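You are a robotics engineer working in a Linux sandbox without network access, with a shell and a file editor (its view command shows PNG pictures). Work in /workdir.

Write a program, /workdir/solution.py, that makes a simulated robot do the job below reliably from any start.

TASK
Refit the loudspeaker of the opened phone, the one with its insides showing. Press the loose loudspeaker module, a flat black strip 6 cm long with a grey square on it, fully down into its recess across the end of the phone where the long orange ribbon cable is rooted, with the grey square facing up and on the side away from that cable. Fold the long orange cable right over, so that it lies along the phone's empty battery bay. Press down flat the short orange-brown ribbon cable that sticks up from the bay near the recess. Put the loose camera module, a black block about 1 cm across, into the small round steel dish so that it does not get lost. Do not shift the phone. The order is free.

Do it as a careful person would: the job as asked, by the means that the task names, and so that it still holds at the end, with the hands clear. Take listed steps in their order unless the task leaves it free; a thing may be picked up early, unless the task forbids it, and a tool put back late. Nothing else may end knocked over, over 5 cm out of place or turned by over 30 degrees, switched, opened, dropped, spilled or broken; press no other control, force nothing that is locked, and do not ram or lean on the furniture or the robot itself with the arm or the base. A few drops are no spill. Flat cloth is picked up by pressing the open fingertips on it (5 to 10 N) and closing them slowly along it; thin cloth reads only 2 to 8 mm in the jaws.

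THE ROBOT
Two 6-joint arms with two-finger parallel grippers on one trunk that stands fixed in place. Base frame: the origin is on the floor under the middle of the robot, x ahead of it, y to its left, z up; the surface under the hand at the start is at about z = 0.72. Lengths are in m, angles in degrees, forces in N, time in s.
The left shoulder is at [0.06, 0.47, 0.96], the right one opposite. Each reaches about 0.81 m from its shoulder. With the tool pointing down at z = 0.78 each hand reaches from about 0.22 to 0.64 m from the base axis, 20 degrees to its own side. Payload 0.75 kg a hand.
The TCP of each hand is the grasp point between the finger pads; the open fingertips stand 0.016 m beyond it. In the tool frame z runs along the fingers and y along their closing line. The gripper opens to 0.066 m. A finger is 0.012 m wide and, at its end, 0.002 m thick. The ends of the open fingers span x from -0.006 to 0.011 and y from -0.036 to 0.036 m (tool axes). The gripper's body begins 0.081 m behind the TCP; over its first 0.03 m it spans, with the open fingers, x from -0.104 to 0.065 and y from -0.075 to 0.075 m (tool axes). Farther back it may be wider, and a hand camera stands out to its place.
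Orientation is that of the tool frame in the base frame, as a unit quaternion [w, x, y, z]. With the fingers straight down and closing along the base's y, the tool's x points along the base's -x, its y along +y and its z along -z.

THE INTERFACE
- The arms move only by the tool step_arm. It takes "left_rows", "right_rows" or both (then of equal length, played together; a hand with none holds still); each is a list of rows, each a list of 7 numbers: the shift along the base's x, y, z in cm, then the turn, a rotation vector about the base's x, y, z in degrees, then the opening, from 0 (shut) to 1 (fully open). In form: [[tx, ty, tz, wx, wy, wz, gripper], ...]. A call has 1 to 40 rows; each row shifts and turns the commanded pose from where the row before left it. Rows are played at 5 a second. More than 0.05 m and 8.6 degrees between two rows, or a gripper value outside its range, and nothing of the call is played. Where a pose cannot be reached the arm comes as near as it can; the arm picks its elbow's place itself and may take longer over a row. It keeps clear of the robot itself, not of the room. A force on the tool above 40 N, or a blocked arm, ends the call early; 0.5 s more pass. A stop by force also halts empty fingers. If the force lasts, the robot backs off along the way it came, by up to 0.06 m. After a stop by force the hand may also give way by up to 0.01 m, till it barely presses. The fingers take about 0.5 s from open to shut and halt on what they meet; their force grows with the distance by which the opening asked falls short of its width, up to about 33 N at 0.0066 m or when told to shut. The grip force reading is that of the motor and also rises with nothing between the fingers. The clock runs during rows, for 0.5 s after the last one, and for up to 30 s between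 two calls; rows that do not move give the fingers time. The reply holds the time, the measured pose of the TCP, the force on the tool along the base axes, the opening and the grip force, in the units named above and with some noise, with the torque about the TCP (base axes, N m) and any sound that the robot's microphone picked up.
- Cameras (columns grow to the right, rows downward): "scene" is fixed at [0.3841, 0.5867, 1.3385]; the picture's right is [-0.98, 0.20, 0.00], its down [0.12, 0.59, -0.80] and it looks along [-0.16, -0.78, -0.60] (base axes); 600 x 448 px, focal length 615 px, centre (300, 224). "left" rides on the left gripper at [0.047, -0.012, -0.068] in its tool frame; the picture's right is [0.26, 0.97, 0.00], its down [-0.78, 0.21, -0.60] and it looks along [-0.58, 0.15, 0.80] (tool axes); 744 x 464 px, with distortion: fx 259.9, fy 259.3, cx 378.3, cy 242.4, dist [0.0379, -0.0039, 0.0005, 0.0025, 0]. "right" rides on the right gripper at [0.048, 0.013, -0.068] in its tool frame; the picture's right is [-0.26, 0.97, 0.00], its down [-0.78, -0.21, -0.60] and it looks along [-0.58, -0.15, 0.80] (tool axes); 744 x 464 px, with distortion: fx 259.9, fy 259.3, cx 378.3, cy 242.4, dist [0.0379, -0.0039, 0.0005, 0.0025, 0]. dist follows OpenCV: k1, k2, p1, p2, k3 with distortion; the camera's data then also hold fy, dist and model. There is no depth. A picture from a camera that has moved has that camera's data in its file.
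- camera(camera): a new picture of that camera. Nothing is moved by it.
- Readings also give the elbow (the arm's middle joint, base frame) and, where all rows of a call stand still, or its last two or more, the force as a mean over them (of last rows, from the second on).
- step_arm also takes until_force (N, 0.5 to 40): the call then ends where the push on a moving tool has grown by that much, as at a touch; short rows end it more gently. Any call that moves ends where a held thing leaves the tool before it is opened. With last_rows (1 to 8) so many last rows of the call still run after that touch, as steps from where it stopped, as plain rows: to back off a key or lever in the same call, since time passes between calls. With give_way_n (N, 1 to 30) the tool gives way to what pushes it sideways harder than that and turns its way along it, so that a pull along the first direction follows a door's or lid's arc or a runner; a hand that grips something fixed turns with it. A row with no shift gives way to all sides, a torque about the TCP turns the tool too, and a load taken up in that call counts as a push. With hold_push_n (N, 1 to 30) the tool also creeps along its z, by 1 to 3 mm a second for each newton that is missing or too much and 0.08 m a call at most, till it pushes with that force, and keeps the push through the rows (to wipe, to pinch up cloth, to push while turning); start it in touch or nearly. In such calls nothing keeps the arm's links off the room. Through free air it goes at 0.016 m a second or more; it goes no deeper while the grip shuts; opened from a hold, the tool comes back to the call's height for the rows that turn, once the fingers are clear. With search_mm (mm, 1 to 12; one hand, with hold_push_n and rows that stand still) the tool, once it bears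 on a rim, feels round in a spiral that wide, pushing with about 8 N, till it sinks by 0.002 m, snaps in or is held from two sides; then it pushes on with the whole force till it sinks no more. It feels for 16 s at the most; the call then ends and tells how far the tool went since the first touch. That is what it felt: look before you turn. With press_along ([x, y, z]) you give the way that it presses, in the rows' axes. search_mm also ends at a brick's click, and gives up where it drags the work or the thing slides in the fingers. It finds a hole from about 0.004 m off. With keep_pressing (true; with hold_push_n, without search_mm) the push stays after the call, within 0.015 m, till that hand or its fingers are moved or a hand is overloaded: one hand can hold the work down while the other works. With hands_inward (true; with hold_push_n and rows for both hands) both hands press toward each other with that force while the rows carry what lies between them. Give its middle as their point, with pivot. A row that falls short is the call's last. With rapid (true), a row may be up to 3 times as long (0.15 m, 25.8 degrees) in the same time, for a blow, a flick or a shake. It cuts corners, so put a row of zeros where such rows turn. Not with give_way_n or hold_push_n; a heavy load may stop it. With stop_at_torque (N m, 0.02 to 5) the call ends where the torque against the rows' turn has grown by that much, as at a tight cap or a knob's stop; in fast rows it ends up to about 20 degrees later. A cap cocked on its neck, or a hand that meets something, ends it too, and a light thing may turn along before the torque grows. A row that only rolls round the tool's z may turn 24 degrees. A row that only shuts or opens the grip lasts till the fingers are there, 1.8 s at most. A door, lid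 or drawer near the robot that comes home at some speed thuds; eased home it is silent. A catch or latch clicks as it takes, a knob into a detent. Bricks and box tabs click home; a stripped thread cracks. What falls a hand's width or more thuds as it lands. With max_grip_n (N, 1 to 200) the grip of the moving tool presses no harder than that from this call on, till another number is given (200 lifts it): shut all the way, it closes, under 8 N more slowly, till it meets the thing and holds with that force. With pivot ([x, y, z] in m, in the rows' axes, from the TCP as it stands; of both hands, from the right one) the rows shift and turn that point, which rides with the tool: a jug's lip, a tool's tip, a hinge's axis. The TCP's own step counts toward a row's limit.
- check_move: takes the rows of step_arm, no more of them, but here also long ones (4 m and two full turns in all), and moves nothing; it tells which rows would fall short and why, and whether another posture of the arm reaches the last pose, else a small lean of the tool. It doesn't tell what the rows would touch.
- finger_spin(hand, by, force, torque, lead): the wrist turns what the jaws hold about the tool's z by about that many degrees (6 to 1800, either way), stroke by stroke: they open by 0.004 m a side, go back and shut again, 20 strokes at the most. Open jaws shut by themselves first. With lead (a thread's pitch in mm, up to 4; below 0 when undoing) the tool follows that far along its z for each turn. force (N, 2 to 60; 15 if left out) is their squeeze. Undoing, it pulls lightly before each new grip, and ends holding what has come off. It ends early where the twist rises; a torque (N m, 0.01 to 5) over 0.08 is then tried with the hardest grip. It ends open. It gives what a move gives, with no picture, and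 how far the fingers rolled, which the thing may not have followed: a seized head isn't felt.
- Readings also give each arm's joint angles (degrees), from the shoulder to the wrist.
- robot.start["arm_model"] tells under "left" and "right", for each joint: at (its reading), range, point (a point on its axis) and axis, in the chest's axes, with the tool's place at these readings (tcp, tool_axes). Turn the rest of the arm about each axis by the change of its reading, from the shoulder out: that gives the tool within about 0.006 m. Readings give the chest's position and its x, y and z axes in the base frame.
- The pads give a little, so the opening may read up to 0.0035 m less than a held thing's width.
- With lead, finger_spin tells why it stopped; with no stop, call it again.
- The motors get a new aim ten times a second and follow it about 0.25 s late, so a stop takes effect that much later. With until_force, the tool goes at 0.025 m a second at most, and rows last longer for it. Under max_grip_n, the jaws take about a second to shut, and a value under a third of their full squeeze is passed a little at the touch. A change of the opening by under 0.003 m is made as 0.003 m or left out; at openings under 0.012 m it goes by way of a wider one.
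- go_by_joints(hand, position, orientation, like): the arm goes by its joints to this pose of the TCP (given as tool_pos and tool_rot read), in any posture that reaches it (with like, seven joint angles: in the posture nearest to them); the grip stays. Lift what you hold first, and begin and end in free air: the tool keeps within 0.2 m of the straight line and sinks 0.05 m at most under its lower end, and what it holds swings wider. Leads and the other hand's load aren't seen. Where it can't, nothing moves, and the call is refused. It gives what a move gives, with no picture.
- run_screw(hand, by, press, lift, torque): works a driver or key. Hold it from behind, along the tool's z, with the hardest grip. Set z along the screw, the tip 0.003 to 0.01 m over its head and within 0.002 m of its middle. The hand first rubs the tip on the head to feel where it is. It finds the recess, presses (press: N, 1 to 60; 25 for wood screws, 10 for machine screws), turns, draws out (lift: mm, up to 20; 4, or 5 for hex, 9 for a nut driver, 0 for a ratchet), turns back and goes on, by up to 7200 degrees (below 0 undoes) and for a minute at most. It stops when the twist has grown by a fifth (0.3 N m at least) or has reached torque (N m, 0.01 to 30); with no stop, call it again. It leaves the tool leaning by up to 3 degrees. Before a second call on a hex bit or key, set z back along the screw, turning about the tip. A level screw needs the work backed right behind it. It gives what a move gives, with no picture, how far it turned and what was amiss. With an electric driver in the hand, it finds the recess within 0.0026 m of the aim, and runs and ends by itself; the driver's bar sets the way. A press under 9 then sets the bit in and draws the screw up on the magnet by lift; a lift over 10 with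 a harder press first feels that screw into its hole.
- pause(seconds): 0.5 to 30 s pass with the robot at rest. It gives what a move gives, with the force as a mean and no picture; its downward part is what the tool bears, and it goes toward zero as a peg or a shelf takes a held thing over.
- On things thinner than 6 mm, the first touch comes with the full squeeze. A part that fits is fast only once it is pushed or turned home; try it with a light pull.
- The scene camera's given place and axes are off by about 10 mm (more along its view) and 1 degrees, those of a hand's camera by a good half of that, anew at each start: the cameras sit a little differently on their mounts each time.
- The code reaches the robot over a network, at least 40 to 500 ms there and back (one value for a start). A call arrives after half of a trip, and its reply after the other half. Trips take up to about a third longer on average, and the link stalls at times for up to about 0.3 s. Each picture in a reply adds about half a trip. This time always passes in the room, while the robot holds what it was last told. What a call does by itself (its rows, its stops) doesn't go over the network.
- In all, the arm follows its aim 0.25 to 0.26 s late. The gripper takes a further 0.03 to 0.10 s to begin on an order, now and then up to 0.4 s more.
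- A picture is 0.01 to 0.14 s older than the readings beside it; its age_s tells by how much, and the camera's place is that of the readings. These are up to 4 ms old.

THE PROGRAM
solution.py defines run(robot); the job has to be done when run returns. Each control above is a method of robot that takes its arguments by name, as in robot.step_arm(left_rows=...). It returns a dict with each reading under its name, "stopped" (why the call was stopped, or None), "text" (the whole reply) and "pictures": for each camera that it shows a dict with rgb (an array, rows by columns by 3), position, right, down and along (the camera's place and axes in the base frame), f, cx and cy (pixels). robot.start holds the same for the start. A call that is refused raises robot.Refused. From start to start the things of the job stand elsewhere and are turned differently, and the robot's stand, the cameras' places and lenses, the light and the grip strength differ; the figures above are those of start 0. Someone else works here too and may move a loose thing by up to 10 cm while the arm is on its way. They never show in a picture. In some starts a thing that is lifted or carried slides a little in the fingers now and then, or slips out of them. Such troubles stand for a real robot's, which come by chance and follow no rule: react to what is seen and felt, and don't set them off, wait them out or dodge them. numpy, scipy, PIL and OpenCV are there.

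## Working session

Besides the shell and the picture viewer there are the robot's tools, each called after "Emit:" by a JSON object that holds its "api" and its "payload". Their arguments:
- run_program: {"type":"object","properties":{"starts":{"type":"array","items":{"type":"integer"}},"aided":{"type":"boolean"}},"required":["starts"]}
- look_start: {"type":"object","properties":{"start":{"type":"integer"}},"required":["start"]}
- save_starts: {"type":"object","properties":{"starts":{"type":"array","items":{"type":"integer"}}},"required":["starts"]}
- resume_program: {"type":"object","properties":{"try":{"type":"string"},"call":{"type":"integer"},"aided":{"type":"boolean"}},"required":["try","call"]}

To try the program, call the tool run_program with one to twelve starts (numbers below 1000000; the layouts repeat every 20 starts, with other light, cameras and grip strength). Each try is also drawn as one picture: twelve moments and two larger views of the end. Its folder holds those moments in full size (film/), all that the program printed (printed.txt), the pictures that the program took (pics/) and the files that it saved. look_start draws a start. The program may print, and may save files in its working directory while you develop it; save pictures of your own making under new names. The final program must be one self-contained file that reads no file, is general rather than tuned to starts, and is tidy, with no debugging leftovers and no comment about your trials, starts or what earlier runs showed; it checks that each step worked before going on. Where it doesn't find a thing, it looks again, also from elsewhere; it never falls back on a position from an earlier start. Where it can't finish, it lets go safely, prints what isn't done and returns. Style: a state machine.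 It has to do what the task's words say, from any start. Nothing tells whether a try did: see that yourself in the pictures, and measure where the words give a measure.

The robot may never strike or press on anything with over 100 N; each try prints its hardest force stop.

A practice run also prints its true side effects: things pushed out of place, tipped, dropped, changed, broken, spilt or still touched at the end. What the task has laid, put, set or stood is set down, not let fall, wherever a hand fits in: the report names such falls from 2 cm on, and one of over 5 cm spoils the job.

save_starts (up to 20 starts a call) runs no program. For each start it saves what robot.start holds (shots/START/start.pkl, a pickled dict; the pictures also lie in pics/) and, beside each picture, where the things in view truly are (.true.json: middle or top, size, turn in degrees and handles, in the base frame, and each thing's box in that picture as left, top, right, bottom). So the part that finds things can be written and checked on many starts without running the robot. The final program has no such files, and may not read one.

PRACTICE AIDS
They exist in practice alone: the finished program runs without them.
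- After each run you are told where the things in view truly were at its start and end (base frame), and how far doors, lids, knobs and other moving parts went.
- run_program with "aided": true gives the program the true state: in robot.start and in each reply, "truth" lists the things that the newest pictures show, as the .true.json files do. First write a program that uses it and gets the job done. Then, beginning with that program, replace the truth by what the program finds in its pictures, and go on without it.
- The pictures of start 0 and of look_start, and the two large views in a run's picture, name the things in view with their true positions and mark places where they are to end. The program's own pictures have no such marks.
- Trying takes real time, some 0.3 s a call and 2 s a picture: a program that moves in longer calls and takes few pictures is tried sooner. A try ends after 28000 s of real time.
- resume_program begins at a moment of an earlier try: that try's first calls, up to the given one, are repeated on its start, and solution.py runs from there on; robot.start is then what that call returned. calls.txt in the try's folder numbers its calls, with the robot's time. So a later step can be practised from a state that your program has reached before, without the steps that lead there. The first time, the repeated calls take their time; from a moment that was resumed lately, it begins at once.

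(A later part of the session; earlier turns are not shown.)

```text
truly, at the start (base frame, m): old loudspeaker module middle [0.487, 0.05, 0.722], turned -90.0 degrees; phone speaker seat top [0.342, -0.028, 0.722], turned -92.0 degrees; wide orange flat cable middle [0.375, -0.025, 0.742], turned to 60.0 degrees (shut 0.0, open 180.0); short brown flat cable middle [0.321, -0.002, 0.738], turned to 52.0 degrees (shut 0.0, open 100.0); front camera module middle [0.415, 0.019, 0.722], turned 119.0 degrees; steel screw dish middle [0.524, -0.124, 0.728], turned 141.0 degrees; wide cable plug middle [0.389, -0.062, 0.791], turned to -11.0 degrees (shut -25.0, open 1.0); wide cable middle middle [0.382, -0.042, 0.768], turned to -7.1 degrees (shut -25.0, open 1.0); ports drawer middle [0.549, -0.333, 0.839], slid to 0.0 (shut 0.0, open 0.105); old phone battery pull tab middle [0.436, -0.144, 0.722], turned to -9.0 degrees (shut -9.0, open 180.0); old phone battery middle [0.408, -0.116, 0.722], turned -136.0 degrees; fine tweezer leaf middle [0.335, 0.168, 0.724], turned to 8.2 degrees (shut 0.0, open 8.0); fine tweezers middle [0.343, 0.175, 0.724], turned 1.0 degrees; perforated tweezer leaf middle [0.341, 0.207, 0.726], turned to 1.7 degrees (shut 0.0, open 2.0); precision screwdriver middle [0.389, 0.194, 0.726], turned -37.0 degrees; perforated tweezers middle [0.333, 0.212, 0.723], turned 147.0 degrees
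truly, at the end (base frame, m): old loudspeaker module middle [0.343, -0.028, 0.724], turned -92.0 degrees; phone speaker seat top [0.342, -0.028, 0.722], turned -92.0 degrees; wide orange flat cable middle [0.371, 0.001, 0.727], turned to 180.0 degrees (shut 0.0, open 180.0); short brown flat cable middle [0.321, 0.006, 0.723], turned to -0.0 degrees (shut 0.0, open 100.0); front camera module middle [0.525, -0.124, 0.726], turned 119.0 degrees; steel screw dish middle [0.524, -0.124, 0.728], turned 141.0 degrees; ports drawer middle [0.549, -0.333, 0.839], slid to 0.0 (shut 0.0, open 0.105); cameras drawer middle [0.549, -0.42, 0.839], slid to 0.0 (shut 0.0, open 0.105); old blue toothbrush middle [0.347, 0.304, 0.727], turned -90.0 degrees; small parts cabinet middle [0.545, -0.42, 0.798], turned 90.0 degrees; brackets drawer middle [0.549, -0.333, 0.788], slid to 0.0 (shut 0.0, open 0.105); ribbed pry tool middle [0.351, 0.235, 0.724], turned 171.0 degrees; perforated tweezer leaf middle [0.341, 0.207, 0.726], turned to 1.7 degrees (shut 0.0, open 2.0); trays drawer middle [0.549, -0.42, 0.788], slid to 0.0 (shut 0.0, open 0.105); clear parts tub middle [0.51, 0.298, 0.75], turned -46.0 degrees; blue flux box middle [0.511, 0.244, 0.75], turned -46.0 degrees
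truly, parts that move: wide orange flat cable turns from 0 (shut) to 180 (open) degrees: 60 at the start, 60 to 180 on the way, 180 at the end; short brown flat cable turns from 0 (shut) to 100 (open) degrees: 52 at the start, -0 to 52 on the way, -0 at the end; wide cable plug turns from -25 (shut) to 1 (open) degrees: -11 at the start, -11 to -3.3 on the way, -3.3 at the end; wide cable middle turns from -25 (shut) to 1 (open) degrees: -7.1 at the start, -7.1 to 1 on the way, 1 at the end; ports drawer slides from 0 (shut) to 105 (open) mm: 0 at the start, 0 to 0 on the way, 0 at the end; old phone battery pull tab turns from -9 (shut) to 180 (open) degrees: -9 at the start, -9 to -9 on the way, -9 at the end; fine tweezer leaf turns from 0 (shut) to 8 (open) degrees: 8.2 at the start, 8.2 to 8.2 on the way, 8.2 at the end; perforated tweezer leaf turns from 0 (shut) to 2 (open) degrees: 1.7 at the start, 1.7 to 1.7 on the way, 1.7 at the end

start 68: the program ran to its end; ended at 412 s after 193 calls; force stops 0; side effects: none; picture: runs/042_start68/film.png
truly, at the start (base frame, m): old loudspeaker module middle [0.437, 0.15, 0.722], turned -90.0 degrees; phone speaker seat top [0.292, 0.072, 0.722], turned -92.0 degrees; wide orange flat cable middle [0.325, 0.075, 0.742], turned to 60.0 degrees (shut 0.0, open 180.0); short brown flat cable middle [0.271, 0.098, 0.738], turned to 52.0 degrees (shut 0.0, open 100.0); front camera module middle [0.37, 0.223, 0.722], turned -48.0 degrees; steel screw dish middle [0.512, 0.058, 0.728], turned 149.0 degrees; wide cable plug middle [0.339, 0.039, 0.791], turned to -11.0 degrees (shut -25.0, open 1.0); wide cable middle middle [0.332, 0.058, 0.768], turned to -7.1 degrees (shut -25.0, open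 1.0); old phone battery middle [0.358, -0.016, 0.722], turned -136.0 degrees; old phone battery pull tab middle [0.386, -0.044, 0.722], turned to -9.0 degrees (shut -9.0, open 180.0); screen cleaner spray trigger middle [0.409, 0.575, 0.9], turned to -0.0 degrees (shut 0.0, open 20.0); wipes box middle [0.502, 0.405, 0.761], turned -47.0 degrees; blue flux box middle [0.461, 0.344, 0.75], turned -46.0 degrees; stickers box middle [0.473, 0.443, 0.754], turned -45.0 degrees; solder paste box middle [0.428, 0.364, 0.738], turned -115.0 degrees; clear parts tub middle [0.46, 0.398, 0.75], turned -46.0 degrees
truly, at the end (base frame, m): old loudspeaker module middle [0.293, 0.072, 0.724], turned -91.0 degrees; phone speaker seat top [0.292, 0.072, 0.722], turned -92.0 degrees; wide orange flat cable middle [0.321, 0.101, 0.727], turned to 180.0 degrees (shut 0.0, open 180.0); short brown flat cable middle [0.271, 0.106, 0.723], turned to -0.0 degrees (shut 0.0, open 100.0); front camera module middle [0.514, 0.056, 0.726], turned 119.0 degrees; steel screw dish middle [0.511, 0.059, 0.728], turned 149.0 degrees; small parts cabinet middle [0.495, -0.32, 0.798], turned 90.0 degrees; screen cleaner spray trigger middle [0.409, 0.575, 0.9], turned to -0.0 degrees (shut 0.0, open 20.0); blue flux box middle [0.461, 0.344, 0.75], turned -46.0 degrees; precision screwdriver middle [0.338, 0.294, 0.726], turned -37.0 degrees; ribbed pry tool middle [0.301, 0.335, 0.724], turned 171.0 degrees; swivel cap middle [0.385, 0.259, 0.728], turned to 0.0 degrees (shut 0.0, open 360.0); sim eject pin middle [0.367, 0.306, 0.72], turned -90.0 degrees; perforated tweezer leaf middle [0.291, 0.307, 0.726], turned to 1.7 degrees (shut 0.0, open 2.0); amber heat tape roll middle [0.433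, 0.408, 0.74], turned -90.0 degrees; fine tweezers middle [0.293, 0.275, 0.724], turned 1.0 degrees
truly, parts that move: wide orange flat cable turns from 0 (shut) to 180 (open) degrees: 60 at the start, 60 to 180 on the way, 180 at the end; short brown flat cable turns from 0 (shut) to 100 (open) degrees: 52 at the start, -0 to 52 on the way, -0 at the end; wide cable plug turns from -25 (shut) to 1 (open) degrees: -11 at the start, -11 to -3.3 on the way, -3.3 at the end; wide cable middle turns from -25 (shut) to 1 (open) degrees: -7.1 at the start, -7.1 to 1 on the way, 1 at the end; old phone battery pull tab turns from -9 (shut) to 180 (open) degrees: -9 at the start, -9 to -9 on the way, -9 at the end; screen cleaner spray trigger turns from 0 (shut) to 20 (open) degrees: -0 at the start, -0 to -0 on the way, -0 at the end; swivel cap turns from 0 (shut) to 360 (open) degrees: 0 at the start, 0 to 0 on the way, 0 at the end; old phone battery lead turns from -10 (shut) to 170 (open) degrees: -0.1 at the start, -0.1 to -0.1 on the way, -0.1 at the end

start 69: the program ran to its end; ended at 348 s after 188 calls; force stops 0; side effects: none; picture: runs/042_start69/film.png
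truly, at the start (base frame, m): old loudspeaker module middle [0.487, 0.15, 0.722], turned -90.0 degrees; phone speaker seat top [0.342, 0.072, 0.722], turned -92.0 degrees; wide orange flat cable middle [0.375, 0.075, 0.742], turned to 60.0 degrees (shut 0.0, open 180.0); short brown flat cable middle [0.321, 0.098, 0.738], turned to 52.0 degrees (shut 0.0, open 100.0); front camera module middle [0.505, 0.085, 0.722], turned 143.0 degrees; steel screw dish middle [0.546, 0.026, 0.728], turned 25.0 degrees; wide cable plug middle [0.389, 0.039, 0.791], turned to -11.0 degrees (shut -25.0, open 1.0); screen cleaner spray trigger middle [0.459, 0.575, 0.9], turned to -0.0 degrees (shut 0.0, open 20.0); wide cable middle middle [0.382, 0.058, 0.768], turned to -7.1 degrees (shut -25.0, open 1.0); blue flux box middle [0.511, 0.344, 0.75], turned -46.0 degrees; solder paste box middle [0.478, 0.364, 0.738], turned -115.0 degrees; navy tin lid middle [0.449, 0.383, 0.736], turned -90.0 degrees; precision screwdriver middle [0.388, 0.294, 0.726], turned -37.0 degrees; navy tip cleaner tin middle [0.449, 0.383, 0.73], turned -90.0 degrees; swivel cap middle [0.435, 0.259, 0.728], turned to 0.0 degrees (shut 0.0, open 360.0); sim eject pin middle [0.417, 0.306, 0.72], turned -90.0 degrees
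truly, at the end (base frame, m): old loudspeaker module middle [0.343, 0.072, 0.724], turned -92.0 degrees; phone speaker seat top [0.342, 0.072, 0.722], turned -92.0 degrees; wide orange flat cable middle [0.371, 0.101, 0.727], turned to 180.0 degrees (shut 0.0, open 180.0); short brown flat cable middle [0.321, 0.106, 0.723], turned to -0.0 degrees (shut 0.0, open 100.0); front camera module middle [0.55, 0.021, 0.726], turned 151.0 degrees; steel screw dish middle [0.546, 0.026, 0.728], turned 25.0 degrees; small parts cabinet middle [0.545, -0.32, 0.798], turned 90.0 degrees; perforated tweezer leaf middle [0.341, 0.307, 0.726], turned to 1.7 degrees (shut 0.0, open 2.0); ribbed pry tool middle [0.351, 0.335, 0.724], turned 171.0 degrees; precision screwdriver middle [0.388, 0.294, 0.726], turned -37.0 degrees; perforated tweezers middle [0.333, 0.312, 0.723], turned 147.0 degrees; fine tweezers middle [0.343, 0.275, 0.724], turned 1.0 degrees; navy tin lid middle [0.449, 0.383, 0.736], turned -90.0 degrees; fine tweezer leaf middle [0.335, 0.268, 0.724], turned to 8.2 degrees (shut 0.0, open 8.0); old blue toothbrush middle [0.347, 0.404, 0.727], turned -90.0 degrees; sim eject pin middle [0.417, 0.306, 0.72], turned -90.0 degrees
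truly, parts that move: wide orange flat cable turns from 0 (shut) to 180 (open) degrees: 60 at the start, 60 to 180 on the way, 180 at the end; short brown flat cable turns from 0 (shut) to 100 (open) degrees: 52 at the start, -0 to 52 on the way, -0 at the end; wide cable plug turns from -25 (shut) to 1 (open) degrees: -11 at the start, -11 to -3.3 on the way, -3.3 at the end; screen cleaner spray trigger turns from 0 (shut) to 20 (open) degrees: -0 at the start, -0 to -0 on the way, -0 at the end; wide cable middle turns from -25 (shut) to 1 (open) degrees: -7.1 at the start, -7.1 to 1 on the way, 1 at the end; swivel cap turns from 0 (shut) to 360 (open) degrees: 0 at the start, 0 to 0 on the way, 0 at the end; perforated tweezer leaf turns from 0 (shut) to 2 (open) degrees: 1.7 at the start, 1.7 to 1.7 on the way, 1.7 at the end; fine tweezer leaf turns from 0 (shut) to 8 (open) degrees: 8.2 at the start, 8.2 to 8.2 on the way, 8.2 at the end

start 70: the program ran to its end; ended at 423 s after 201 calls; force stops 0; side effects: none; picture: runs/042_start70/film.png
truly, at the start (base frame, m): old loudspeaker module middle [0.487, 0.0, 0.722], turned -90.0 degrees; phone speaker seat top [0.342, -0.078, 0.722], turned -92.0 degrees; wide orange flat cable middle [0.375, -0.075, 0.742], turned to 60.0 degrees (shut 0.0, open 180.0); short brown flat cable middle [0.321, -0.052, 0.738], turned to 52.0 degrees (shut 0.0, open 100.0); front camera module middle [0.463, 0.077, 0.722], turned -9.0 degrees; steel screw dish middle [0.527, -0.136, 0.728], turned -83.0 degrees; wide cable plug middle [0.389, -0.112, 0.791], turned to -11.0 degrees (shut -25.0, open 1.0); fine tweezer leaf middle [0.335, 0.118, 0.724], turned to 8.2 degrees (shut 0.0,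 open 8.0); wide cable middle middle [0.382, -0.092, 0.768], turned to -7.1 degrees (shut -25.0, open 1.0); fine tweezers middle [0.343, 0.125, 0.724], turned 1.0 degrees; perforated tweezer leaf middle [0.341, 0.157, 0.726], turned to 1.7 degrees (shut 0.0, open 2.0); precision screwdriver middle [0.389, 0.144, 0.726], turned -37.0 degrees; perforated tweezers middle [0.333, 0.162, 0.723], turned 147.0 degrees; swivel cap middle [0.435, 0.108, 0.728], turned to 0.0 degrees (shut 0.0, open 360.0); ribbed pry tool middle [0.351, 0.185, 0.724], turned 171.0 degrees; opened phone middle [0.346, -0.017, 0.724], turned -92.0 degrees
truly, at the end (base frame, m): old loudspeaker module middle [0.343, -0.078, 0.724], turned -92.0 degrees; phone speaker seat top [0.342, -0.078, 0.722], turned -92.0 degrees; wide orange flat cable middle [0.371, -0.049, 0.727], turned to 180.0 degrees (shut 0.0, open 180.0); short brown flat cable middle [0.321, -0.044, 0.723], turned to -0.0 degrees (shut 0.0, open 100.0); front camera module middle [0.526, -0.135, 0.726], turned 0.0 degrees; steel screw dish middle [0.526, -0.137, 0.728], turned -83.0 degrees; old blue toothbrush middle [0.347, 0.254, 0.727], turned -90.0 degrees; navy tin lid middle [0.449, 0.233, 0.736], turned -90.0 degrees; small parts cabinet middle [0.545, -0.47, 0.798], turned 90.0 degrees; navy tip cleaner tin middle [0.449, 0.233, 0.73], turned -90.0 degrees; black pry card middle [0.439, 0.233, 0.72], turned -90.0 degrees; solder paste box middle [0.478, 0.213, 0.738], turned -115.0 degrees; clear parts tub middle [0.51, 0.248, 0.75], turned -46.0 degrees; old phone battery pull tab middle [0.436, -0.194, 0.722], turned to -9.0 degrees (shut -9.0, open 180.0); ribbed pry tool middle [0.351, 0.185, 0.724], turned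 171.0 degrees; old phone battery middle [0.408, -0.166, 0.722], turned -136.0 degrees
truly, parts that move: wide orange flat cable turns from 0 (shut) to 180 (open) degrees: 60 at the start, 60 to 180 on the way, 180 at the end; short brown flat cable turns from 0 (shut) to 100 (open) degrees: 52 at the start, -0 to 52 on the way, -0 at the end; wide cable plug turns from -25 (shut) to 1 (open) degrees: -11 at the start, -11 to -3.3 on the way, -3.3 at the end; fine tweezer leaf turns from 0 (shut) to 8 (open) degrees: 8.2 at the start, 8.2 to 8.2 on the way, 8.2 at the end; wide cable middle turns from -25 (shut) to 1 (open) degrees: -7.1 at the start, -7.1 to 1 on the way, 1 at the end; perforated tweezer leaf turns from 0 (shut) to 2 (open) degrees: 1.7 at the start, 1.7 to 1.7 on the way, 1.7 at the end; swivel cap turns from 0 (shut) to 360 (open) degrees: 0 at the start, 0 to 0 on the way, 0 at the end; old phone battery pull tab turns from -9 (shut) to 180 (open) degrees: -9 at the start, -9 to -9 on the way, -9 at the end

start 71: the program ran to its end; ended at 480 s after 241 calls; force stops 0; side effects: none; picture: runs/042_start71/film.png
truly, at the start (base frame, m): old loudspeaker module middle [0.487, 0.0, 0.722], turned -90.0 degrees; phone speaker seat top [0.342, -0.078, 0.722], turned -92.0 degrees; wide orange flat cable middle [0.375, -0.075, 0.742], turned to 60.0 degrees (shut 0.0, open 180.0); front camera module middle [0.473, 0.073, 0.722], turned 47.0 degrees; steel screw dish middle [0.589, -0.099, 0.728], turned 161.0 degrees; ports drawer middle [0.549, -0.383, 0.839], slid to 0.0 (shut 0.0, open 0.105); wide cable plug middle [0.389, -0.111, 0.791], turned to -11.0 degrees (shut -25.0, open 1.0); swivel cap middle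 [0.435, 0.109, 0.728], turned to 0.0 degrees (shut 0.0, open 360.0); old phone battery pull tab middle [0.436, -0.194, 0.722], turned to -9.0 degrees (shut -9.0, open 180.0); precision screwdriver middle [0.388, 0.144, 0.726], turned -37.0 degrees; brackets drawer middle [0.549, -0.383, 0.788], slid to 0.0 (shut 0.0, open 0.105); wide cable middle middle [0.382, -0.092, 0.768], turned to -7.1 degrees (shut -25.0, open 1.0); old phone battery middle [0.408, -0.166, 0.722], turned -136.0 degrees; sim eject pin middle [0.417, 0.156, 0.72], turned -90.0 degrees; white pry card middle [0.469, 0.113, 0.72], turned -90.0 degrees; fine tweezer leaf middle [0.335, 0.118, 0.724], turned to 8.2 degrees (shut 0.0, open 8.0)
truly, at the end (base frame, m): old loudspeaker module middle [0.343, -0.077, 0.724], turned -92.0 degrees; phone speaker seat top [0.342, -0.078, 0.722], turned -92.0 degrees; wide orange flat cable middle [0.371, -0.049, 0.727], turned to 180.0 degrees (shut 0.0, open 180.0); short brown flat cable middle [0.321, -0.044, 0.723], turned to -0.0 degrees (shut 0.0, open 100.0); front camera module middle [0.586, -0.099, 0.726], turned 29.0 degrees; steel screw dish middle [0.589, -0.099, 0.728], turned 161.0 degrees; ports drawer middle [0.549, -0.383, 0.839], slid to 0.0 (shut 0.0, open 0.105); brackets drawer middle [0.549, -0.383, 0.788], slid to 0.0 (shut 0.0, open 0.105); old blue toothbrush middle [0.347, 0.254, 0.727], turned -90.0 degrees; small parts cabinet middle [0.545, -0.47, 0.798], turned 90.0 degrees; black pry card middle [0.439, 0.233, 0.72], turned -90.0 degrees; solder paste box middle [0.478, 0.214, 0.738], turned -115.0 degrees; clear parts tub middle [0.51, 0.248, 0.75], turned -46.0 degrees; trays drawer middle [0.549, -0.47, 0.788], slid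 to 0.0 (shut 0.0, open 0.105); ribbed pry tool middle [0.351, 0.185, 0.724], turned 171.0 degrees; old phone battery pull tab middle [0.436, -0.194, 0.722], turned to -9.0 degrees (shut -9.0, open 180.0)
truly, parts that move: wide orange flat cable turns from 0 (shut) to 180 (open) degrees: 60 at the start, 60 to 180 on the way, 180 at the end; ports drawer slides from 0 (shut) to 105 (open) mm: 0 at the start, 0 to 0 on the way, 0 at the end; wide cable plug turns from -25 (shut) to 1 (open) degrees: -11 at the start, -11 to -3.3 on the way, -3.3 at the end; swivel cap turns from 0 (shut) to 360 (open) degrees: 0 at the start, 0 to 0 on the way, 0 at the end; old phone battery pull tab turns from -9 (shut) to 180 (open) degrees: -9 at the start, -9 to -9 on the way, -9 at the end; brackets drawer slides from 0 (shut) to 105 (open) mm: 0 at the start, 0 to 0 on the way, 0 at the end; wide cable middle turns from -25 (shut) to 1 (open) degrees: -7.1 at the start, -7.1 to 1 on the way, 1 at the end; fine tweezer leaf turns from 0 (shut) to 8 (open) degrees: 8.2 at the start, 8.2 to 8.2 on the way, 8.2 at the end

start 72: the program ran to its end; ended at 438 s after 189 calls; force stops 0; side effects: none; picture: runs/042_start72/film.png
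truly, at the start (base frame, m): old loudspeaker module middle [0.437, 0.1, 0.722], turned -90.0 degrees; phone speaker seat top [0.292, 0.022, 0.722], turned -92.0 degrees; wide orange flat cable middle [0.325, 0.025, 0.742], turned to 60.0 degrees (shut 0.0, open 180.0); short brown flat cable middle [0.271, 0.048, 0.738], turned to 52.0 degrees (shut 0.0, open 100.0); front camera module middle [0.405, 0.081, 0.722], turned 10.0 degrees; steel screw dish middle [0.466, -0.075, 0.728], turned -178.0 degrees; wide cable plug middle [0.339, -0.011, 0.791], turned to -11.0 degrees (shut -25.0, open 1.0); wide cable middle middle [0.332, 0.008, 0.768], turned to -7.1 degrees (shut -25.0, open 1.0); old phone battery middle [0.358, -0.066, 0.722], turned -136.0 degrees; old phone battery pull tab middle [0.386, -0.094, 0.722], turned to -9.0 degrees (shut -9.0, open 180.0); old phone battery lead middle [0.38, -0.015, 0.723], turned to -0.1 degrees (shut -10.0, open 170.0); swivel cap middle [0.385, 0.209, 0.728], turned to 0.0 degrees (shut 0.0, open 360.0); precision screwdriver middle [0.338, 0.244, 0.726], turned -37.0 degrees; ports drawer middle [0.499, -0.283, 0.839], slid to 0.0 (shut 0.0, open 0.105); white pry card middle [0.419, 0.213, 0.72], turned -90.0 degrees; blue flux box middle [0.461, 0.294, 0.75], turned -46.0 degrees
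truly, at the end (base frame, m): old loudspeaker module middle [0.293, 0.021, 0.724], turned -91.0 degrees; phone speaker seat top [0.292, 0.021, 0.722], turned -92.0 degrees; wide orange flat cable middle [0.322, 0.05, 0.727], turned to 180.0 degrees (shut 0.0, open 180.0); short brown flat cable middle [0.271, 0.055, 0.723], turned to -0.0 degrees (shut 0.0, open 100.0); front camera module middle [0.467, -0.076, 0.726], turned -25.0 degrees; steel screw dish middle [0.466, -0.075, 0.728], turned -178.0 degrees; ports drawer middle [0.499, -0.283, 0.839], slid to 0.0 (shut 0.0, open 0.105); small parts cabinet middle [0.495, -0.37, 0.798], turned 90.0 degrees; brackets drawer middle [0.499, -0.283, 0.788], slid to 0.0 (shut 0.0, open 0.105); navy tin lid middle [0.399, 0.333, 0.736], turned -90.0 degrees; blue flux box middle [0.461, 0.294, 0.75], turned -46.0 degrees; solder paste box middle [0.428, 0.314, 0.738], turned -115.0 degrees; amber heat tape roll middle [0.433, 0.358, 0.74], turned -90.0 degrees; wipes box middle [0.502, 0.355, 0.761], turned -47.0 degrees; clear parts tub middle [0.46, 0.348, 0.75], turned -46.0 degrees; black pry card middle [0.389, 0.333, 0.72], turned -90.0 degrees
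truly, parts that move: wide orange flat cable turns from 0 (shut) to 180 (open) degrees: 60 at the start, 60 to 180 on the way, 180 at the end; short brown flat cable turns from 0 (shut) to 100 (open) degrees: 52 at the start, -0 to 52 on the way, -0 at the end; wide cable plug turns from -25 (shut) to 1 (open) degrees: -11 at the start, -11 to -3.3 on the way, -3.3 at the end; wide cable middle turns from -25 (shut) to 1 (open) degrees: -7.1 at the start, -7.1 to 1 on the way, 1 at the end; old phone battery pull tab turns from -9 (shut) to 180 (open) degrees: -9 at the start, -9 to -9 on the way, -9 at the end; old phone battery lead turns from -10 (shut) to 170 (open) degrees: -0.1 at the start, -0.1 to -0.1 on the way, -0.1 at the end; swivel cap turns from 0 (shut) to 360 (open) degrees: 0 at the start, 0 to 0 on the way, 0 at the end; ports drawer slides from 0 (shut) to 105 (open) mm: 0 at the start, 0 to 0 on the way, 0 at the end
```

```bash
cd /workdir; python3 sm.py 042 | sed -E 's/\[[^]]*\] \[[^]]*\]//g; s/ +/ /g'
```

```text
042_start61 l:121/0.79 raise_long l:70/0.79 lay_long l:1/0.87 s:53/0.72 lay_short s:5/0.7 pickM 
 !pick_module: the camera module has been moved
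 pickM dropM dish:88 pickS insertS inspectS pressS inspectS l:1/0.87 s:4/0.68 dish:92 inspectS DONE
 calls 191
042_start62 l:121/0.63 raise_long l:70/0.71 lay_long l:1/0.77 s:54/0.78 lay_short s:5/0.68 pickM dropM dish:88 pickS insertS inspectS pressS inspectS l:0/0.68 s:5/0.76 dish:90 inspectS DONE
 calls 189
042_start63 l:121/0.78 raise_long l:69/0.84 lay_long l:1/0.87 s:53/0.77 lay_short s:5/0.84 pickM dropM dish:92 pickS insertS inspectS pressS inspectS l:0/0.87 s:5/0.83 dish:100 inspectS DONE
 calls 202
042_start64 l:122/0.75 raise_long l:70/0.57 lay_long l:-1/0.82 s:53/0.71 lay_short s:2/0.81 pickM dropM dish:84 pickS insertS inspectS pressS inspectS l:0/0.82 s:4/0.8 dish:84 inspectS DONE
 calls 206
042_start65 l:122/0.73 raise_long 
 !raise_long_cable: the phone needs another approach
 l:121/0.72 raise_long 
 !raise_long_cable: the phone needs another approach
 l:120/0.74 raise_long 
 !raise_long_cable: the phone needs another approach
 l:123/0.68 raise_long 
 !raise_long_cable: the phone needs another approach
 l:122/0.72 raise_long 
 !raise_long_cable: the phone needs another approach
 l:122/0.67 raise_long 
 !raise_long_cable: the phone needs another approach
 l:122/0.71 raise_long 
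 !raise_long_cable: the phone needs another approach
 l:120/0.73 raise_long 
 !raise_long_cable: the phone needs another approach
 l:122/0.73 raise_long 
 !raise_long_cable: the phone needs another approach
 l:122/0.73 raise_long 
 !raise_long_cable: the phone needs another approach
 l:123/0.69 raise_long 
 !raise_long_cable: the phone needs another approach
 l:121/0.75 raise_long 
 !raise_long_cable: the phone needs another approach
 
 !Not done: folding the long cable over; pressing the short cable flat; putting the camera module into the dish; pressing the loudspeaker into its reces
 calls 102
042_start66 l:121/0.71 raise_long l:71/0.75 lay_long l:-2/0.73 s:53/0.77 lay_short s:3/0.83 pickM pickM dropM dish:90 pickS insertS inspectS pressS inspectS l:-2/0.83 s:5/0.82 dish:88 inspectS DONE
 calls 219
042_start67 l:122/0.82 raise_long l:70/0.78 lay_long l:1/0.87 s:53/0.71 lay_short s:3/0.65 pickM dropM dish:92 pickS insertS inspectS pressS inspectS l:0/0.87 s:3/0.64 dish:93 inspectS DONE
 calls 219
042_start68 l:120/0.74 raise_long l:70/0.58 lay_long l:1/0.79 s:52/0.67 lay_short s:5/0.76 pickM 
 !pick_module: the camera module has been moved
 pickM dropM dish:95 pickS insertS inspectS pressS inspectS l:1/0.78 s:2/0.77 dish:92 inspectS DONE
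 calls 193
042_start69 l:122/0.81 raise_long l:70/0.73 lay_long l:1/0.87 s:53/0.66 lay_short s:4/0.56 pickM dropM dish:87 pickS insertS inspectS pressS inspectS l:1/0.87 s:4/0.56 dish:86 inspectS DONE
 calls 188
042_start70 l:122/0.79 raise_long l:68/0.82 lay_long l:0/0.87 s:54/0.79 lay_short s:3/0.82 pickM pickM dropM dish:87 pickS insertS inspectS pressS inspectS l:1/0.87 s:4/0.83 dish:83 inspectS DONE
 calls 201
042_start71 l:120/0.77 raise_long l:70/0.77 lay_long l:0/0.86 s:53/0.71 lay_short s:5/0.74 pickM dropM dish:85 pickS insertS 
 !insert_speaker: the right arm did not get there: stopped in row 14 (right hand): the held thing left the tool; the commanded pose is now the measured 
 recover search_phone inspectS regripS insertS inspectS pressS inspectS l:1/0.86 s:5/0.74 dish:81 inspectS DONE
 calls 241
042_start72 l:121/0.75 raise_long l:69/0.6 lay_long l:0/0.82 s:55/0.71 lay_short s:4/0.81 pickM dropM dish:88 pickS insertS inspectS pressS inspectS l:0/0.82 s:4/0.81 dish:88 inspectS DONE
 calls 189
```

```bash
cd /workdir && wc -l src/*.py && cat src/40_bench.py
```

```text
   87 src/10_geometry.py
  259 src/20_views.py
  221 src/25_things.py
  315 src/30_arm.py
  271 src/40_bench.py
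  350 src/50_job.py
 1503 total

# ---------------------------------------------------------------- the bench

CLEAR = TABLE + 0.125       # fingertips at this height pass over a standing cable
CARRY = TABLE + 0.025       # things are carried just over the dish's rim
GRIP_FORCE = 20             # newtons
BENCH, BENCH_SPAN = (0.44, 0, TABLE), (0.24, 0.34)
OVER_PHONE = (0, 0.055, 0.03)   # in the phone's frame
LEANS = np.radians(np.arange(-40, 31, 5))
# Fingertips' place (y toward the hand's own side), heading (toward the other side) and lean, in degrees.
SURVEY = [((0.38, 0.10, 0.91), -170, 0), ((0.40, 0.10, 0.89), -90, 10), ((0.42, 0.10, 0.89), 10, 25),
          ((0.50, 0.02, 0.88), 25, 35), ((0.38, -0.02, 0.87), 20, 25), ((0.38, 0.08, 0.86), -25, 0)]
LOOKOUTS = [((0.33, 0.12, 0.93), 0, 20), ((0.46, 0.14, 0.93), -20, 20), ((0.44, 0.02, 0.90), 20, 30)]

Option = collections.namedtuple("Option", "cost poses")


def awkward(lean):
    """Cost of a lean: a little toward the camera's side gives the best view."""
    return abs(lean - 0.1) + max(-lean, 0)


def hover(tip, height=CLEAR):
    """The pose drawn back along the fingers to this height."""
    return tip @ Pose(t=Z * min((height - tip.t[2]) / tip.R[2, 2], 0))


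def raised(tip, height=CARRY):
    """The pose straight above or below, at this height."""
    return tip.moved(Z * (height - tip.t[2]))


def level(pose):
    """The same place and heading, flat on the table."""
    return Pose.flat(*pose.t[:2], pose.yaw)


def apart(first, second):
    return np.linalg.norm((first.t - second.t)[:2])


class Bench:
    """Both arms at the bench, and what they know of the things on it."""

    def __init__(self, robot):
        self.arms = [Arm(robot, "left"), Arm(robot, "right")]
        self.arm = None         # the working arm; the other rests at the side
        self.places = {}        # where each thing was last seen
        self.views = []         # pictures of the bench as it is now
        self.view = None        # the last picture in which a thing was spotted
        self.bumps = []         # places where the fingers could not get down to the table
        self.source = None      # the fingertips' pose where the held thing was gripped
        self.held = None        # that thing's pose in the fingertip frame

    # -- getting about

    def choose(self, options, arms=None, spare=SPARE):
        """The arm and poses of the cheapest option that one arm reaches without unwinding its wrist, or None."""
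        reaches = functools.cache(lambda arm, pose: None if arm.reaches(hover(pose), spare) is None else arm.reaches(pose, spare))
        for _, poses in sorted(options, key=lambda option: option.cost):
            stretch = {arm: max(np.linalg.norm(pose.t - arm.shoulder) for pose in poses) - 0.05 * (arm is self.arm)
                       for arm in arms or self.arms}
            for arm in sorted(stretch, key=stretch.get):
                joints = list(itertools.takewhile(lambda q: q is not None, (reaches(arm, pose) for pose in poses)))
                rolls = [q[5] for q in joints + [arm.joints] * arm.holding]
                if len(joints) == len(poses) and np.ptp(rolls) < 1.2 * np.pi:
                    return arm, poses
        return None

    def insist(self, options, arms=None):
        """As `choose`, but if need be close to the joints' limits."""
        options = list(options)
        plan = self.choose(options, arms) or self.choose(options, arms, SPARE / 5)
        if plan is None:
            raise Failed("the place is out of reach")
        return plan

    def rise(self):
        """Draw the working hand straight up, then back to a clear height."""
        tip = self.arm.tip
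        if tip.t[2] < CLEAR - 0.01:
            lifted = raised(tip, max(CARRY, tip.t[2]))
            self.arm.follow([lifted, hover(lifted)], 0.012)

    def use(self, arm):
        """Make this arm the working one, or neither; the other goes out of the way."""
        if self.arm not in (arm, None):
            self.rise()
            self.arm.follow([self.arm.ready, self.arm.rest], 0.04)
        before, self.arm = self.arm, arm
        if arm not in (before, None):
            arm.follow([arm.ready], 0.04)

    def come_over(self, arm, tip, opening=FULL_OPENING):
        self.use(arm)
        self.rise()
        arm.grip = opening
        arm.follow([hover(tip)], 0.03)

    # -- looking

    def tour(self, arm, stations, shift=(0, 0, 0)):
        views = []
        for point, heading, lean in stations:
            point = np.add(point, shift) * (1, arm.sign, 1)
            self.come_over(arm, stance(point, -arm.sign * np.radians(heading), np.radians(lean)))
            views.append(arm.photograph())
        return views

    def find(self, shape):
        """Where the thing was last seen; if that is not known, look for it from above with either hand."""
        views = []
        for arm in sorted(self.arms, key=lambda arm: arm is not self.arm):
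            if self.places.get(shape) is None:
                self.views = views = views + self.tour(arm, LOOKOUTS)
                self.places[shape] = shape.locate(views, BENCH, BENCH_SPAN)
        if self.places[shape] is None:
            raise Failed(f"the {shape.name} is not to be seen")
        return self.places[shape]

    def spot(self, shape):
        """Look at a thing from where the hand is, and note its place."""
        self.view = view = self.arm.photograph()
        was = level(self.places[shape])
        self.places[shape] = pose = shape.find_again(view, was) or shape.locate([view], was.t, (0.14, 0.14))
        if pose is None:
            raise Moved(f"the {shape.name} is not where it was")
        if apart(pose, was) > 0.01:
            self.views = [view]

    def confirm(self, shape, pose):
        """Look at a thing again; gives `pose`, which was planned for its last place, put right for its true one."""
        was = level(self.places[shape])
        self.spot(shape)
        now = level(self.places[shape])
        turned = 0 if shape is DISH else wrapped(now.yaw - was.yaw, np.pi / 2 if shape is MODULE else 2 * np.pi)
        righted = Pose.flat(*now.t[:2], was.yaw + turned) @ was.inv() @ pose
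        if apart(now, was) > 0.01 or (abs(turned) > 0.2 and shape is not MODULE):
            raise Moved(f"the {shape.name} has been moved")
        if self.arm.reaches(righted, SPARE / 4) is None:
            raise Moved(f"the {shape.name} needs another approach")
        return righted

    def cluttered(self, points):
        """The share of these points of the table that no view shows bare, or where the fingers have met something."""
        bare = np.any([sample(view.wood * view.clear, view.project(points)) > 0.5 for view in self.views], 0)
        for bump in self.bumps:
            bare &= np.linalg.norm(points - bump, axis=-1) > 8 * MM
        return 1 - bare.mean(-1)

    # -- loose things

    def grips(self, shape, quarters=range(4), most_clutter=1):
        """Ways to grip a thing that lies on the table, as (cost, fingertip pose); odd quarters close along its length."""
        place, ways = level(self.find(shape)), []
        for quarter in quarters:
            frame = place @ Pose(turn(Z * quarter * np.pi / 2))
            gap = self.opening_for(shape, frame) / 2
            footprints = frame @ [(x * MM, side * (gap + y * MM), 0) for x in (-6, 0, 6) for y in (0, 3, 6) for side in (-1, 1)]
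            clutter = self.cluttered(footprints)
            if clutter <= most_clutter:
                ways += [(4 * clutter + 0.5 * (quarter % 2) + awkward(lean), stance(frame.t, frame.yaw, lean)) for lean in LEANS]
        return ways

    def plan_move(self, shape, options):
        """Choose among the options for moving a thing; if none will do, look over the bench and choose again."""
        plan = self.choose(options())
        if plan is None:
            self.places[shape] = None
            plan = self.choose(options())
        return plan

    def opening_for(self, shape, tip):
        return min(np.ptp(shape.tops @ self.places[shape].R.T @ tip.R[:, 1]) + 0.011, FULL_OPENING)

    def pick(self, shape, arm, grasp):
        """Grip a thing that lies on the table, and lift it a little."""
        self.come_over(arm, grasp, self.opening_for(shape, grasp))
        grasp = self.confirm(shape, grasp)
        arm.go(hover(grasp, TABLE + 0.03), 0.015, 2 * MM)
        grasp = self.confirm(shape, grasp)
        arm.go(grasp.moved(Z * 8 * MM), 0.008, 0.7 * MM)
        error = arm.touch_down(grasp)
        if error > 3 * MM:
            self.bumps += [grasp @ (Y * side * arm.opening / 2) for side in (-1, 1)]
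            raise Failed(f"the fingers met something beside the {shape.name}")
        self.source = grasp
        self.take(shape, grasp.inv() @ level(self.places[shape]))
        arm.correct_height(error)

    def take(self, shape, held):
        """Close the fingers on a thing that has this pose in their frame, and lift it a little."""
        arm, self.held, self.places[shape] = self.arm, held, None
        arm.set_opening(0, max_grip_n=GRIP_FORCE)
        if not arm.holding or not -7 * MM < arm.opening - np.ptp((held @ shape.tops)[:, 1]) < 1 * MM:
            self.release()
            raise Failed(f"the fingers did not close on the {shape.name} alone")
        arm.follow([raised(arm.tip)], 6 * MM)
        if not arm.holding:
            raise Failed(f"the {shape.name} is not in the fingers")

    def release(self):
        self.source = None
        self.arm.set_opening(min(self.arm.opening + 0.01, FULL_OPENING))
        self.rise()

    def set_down(self, tip):
        """Carry the held thing over to where the fingertips have this pose, and let go of it there."""
        self.arm.follow([raised(self.arm.tip, max(CARRY, self.arm.tip.t[2])), raised(tip)], 0.012)
        self.arm.go(tip.moved(Z * 8 * MM), 6 * MM, 2 * MM)
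        self.arm.follow([tip.moved(Z * 1.5 * MM)], 4 * MM)
        self.release()

    def bring_closer(self, shape, goal):
        """Move a thing that no grip takes straight to its goal to a bare spot as near to that goal as can be."""
        place, grips = level(self.find(shape)), self.grips(shape)
        radius = np.hypot(*shape.tops[:, :2].T).max() + 0.018
        room = np.array([(x, y, 0) for x in np.linspace(-1, 1, 11) for y in np.linspace(-1, 1, 11) if np.hypot(x, y) <= 1])
        spots = Grid(Pose(t=BENCH), 0.12, 0.22, 0.02).points().reshape(-1, 3)
        moves = [(20 * clutter, Pose.flat(*spot[:2], goal.yaw if shape is SPEAKER else place.yaw))
                 for spot, clutter in zip(spots, self.cluttered(spots[:, None] + radius * room)) if clutter < 0.05]
        arm, (grasp, drop) = self.insist(Option(cost + crowding + 10 * apart(move, goal), [grasp, move @ place.inv() @ grasp])
                                         for cost, grasp in grips for crowding, move in moves)
        self.pick(shape, arm, grasp)
        self.set_down(drop)
        self.places[shape] = drop @ self.held

    # -- the phone

    def look_at_phone(self, points=(), quarters=(0, 2)):
        """Look at the phone from above; gives the poses that take the same hand's fingertips through these points of it.

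        In quarters 0 and 2 the fingers close along the phone's length.
        """
        phone = level(self.find(PHONE))
        marks = phone @ np.array([OVER_PHONE, *points[::max(len(points) // 3, 1)], *points[-1:]])
        arm, poses = self.insist(Option(awkward(lean), [stance(mark, phone.yaw + quarter * np.pi / 2, lean) for mark in marks])
                                 for quarter in quarters for lean in LEANS)
        self.come_over(arm, poses[0])
        over = self.confirm(PHONE, poses[0])
        return [over.moved(level(self.places[PHONE]).R @ np.subtract(point, OVER_PHONE)) for point in points]

    def look_from(self, point):
        """A view with the fingers pointing at this point of the phone's frame."""
        phone = level(self.places[PHONE])
        arm, (pose,) = self.insist(Option(awkward(lean), [stance(phone @ point, phone.yaw + half * np.pi, lean)])
                                   for half in (0, 1) for lean in LEANS)
        self.come_over(arm, pose)
        return arm.photograph()

    def track_phone(self, view):
        """Note the phone's place exactly, from a view close to its recess."""
        was = level(self.places[PHONE])
        pose, _, agreeing = max((PHONE_CLOSE.fit([view], was @ Pose(t=Y * shift * MM), NEAR) for shift in (0, -2.5, 2.5)),
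                                key=lambda fit: fit[2])
        if agreeing < 0.55:
            raise Failed("the phone is not clear in the picture")
        self.places[PHONE] = pose

    def stroke(self, points, opening):
        """Sweep the fingertips through these points of the phone's frame; shut ones end with a touch."""
        poses = self.look_at_phone(points)
        arm = self.arm
        self.come_over(arm, poses[0], opening)
        arm.go(poses[0].moved(Z * 0.02), 0.015, 2 * MM)
        arm.go(poses[0], 0.01, 1.5 * MM)
        arm.follow(poses[1:-1], 5 * MM)
        if not opening:
            arm.touch_down(poses[-1])
            arm.lift_off()
        self.rise()
```

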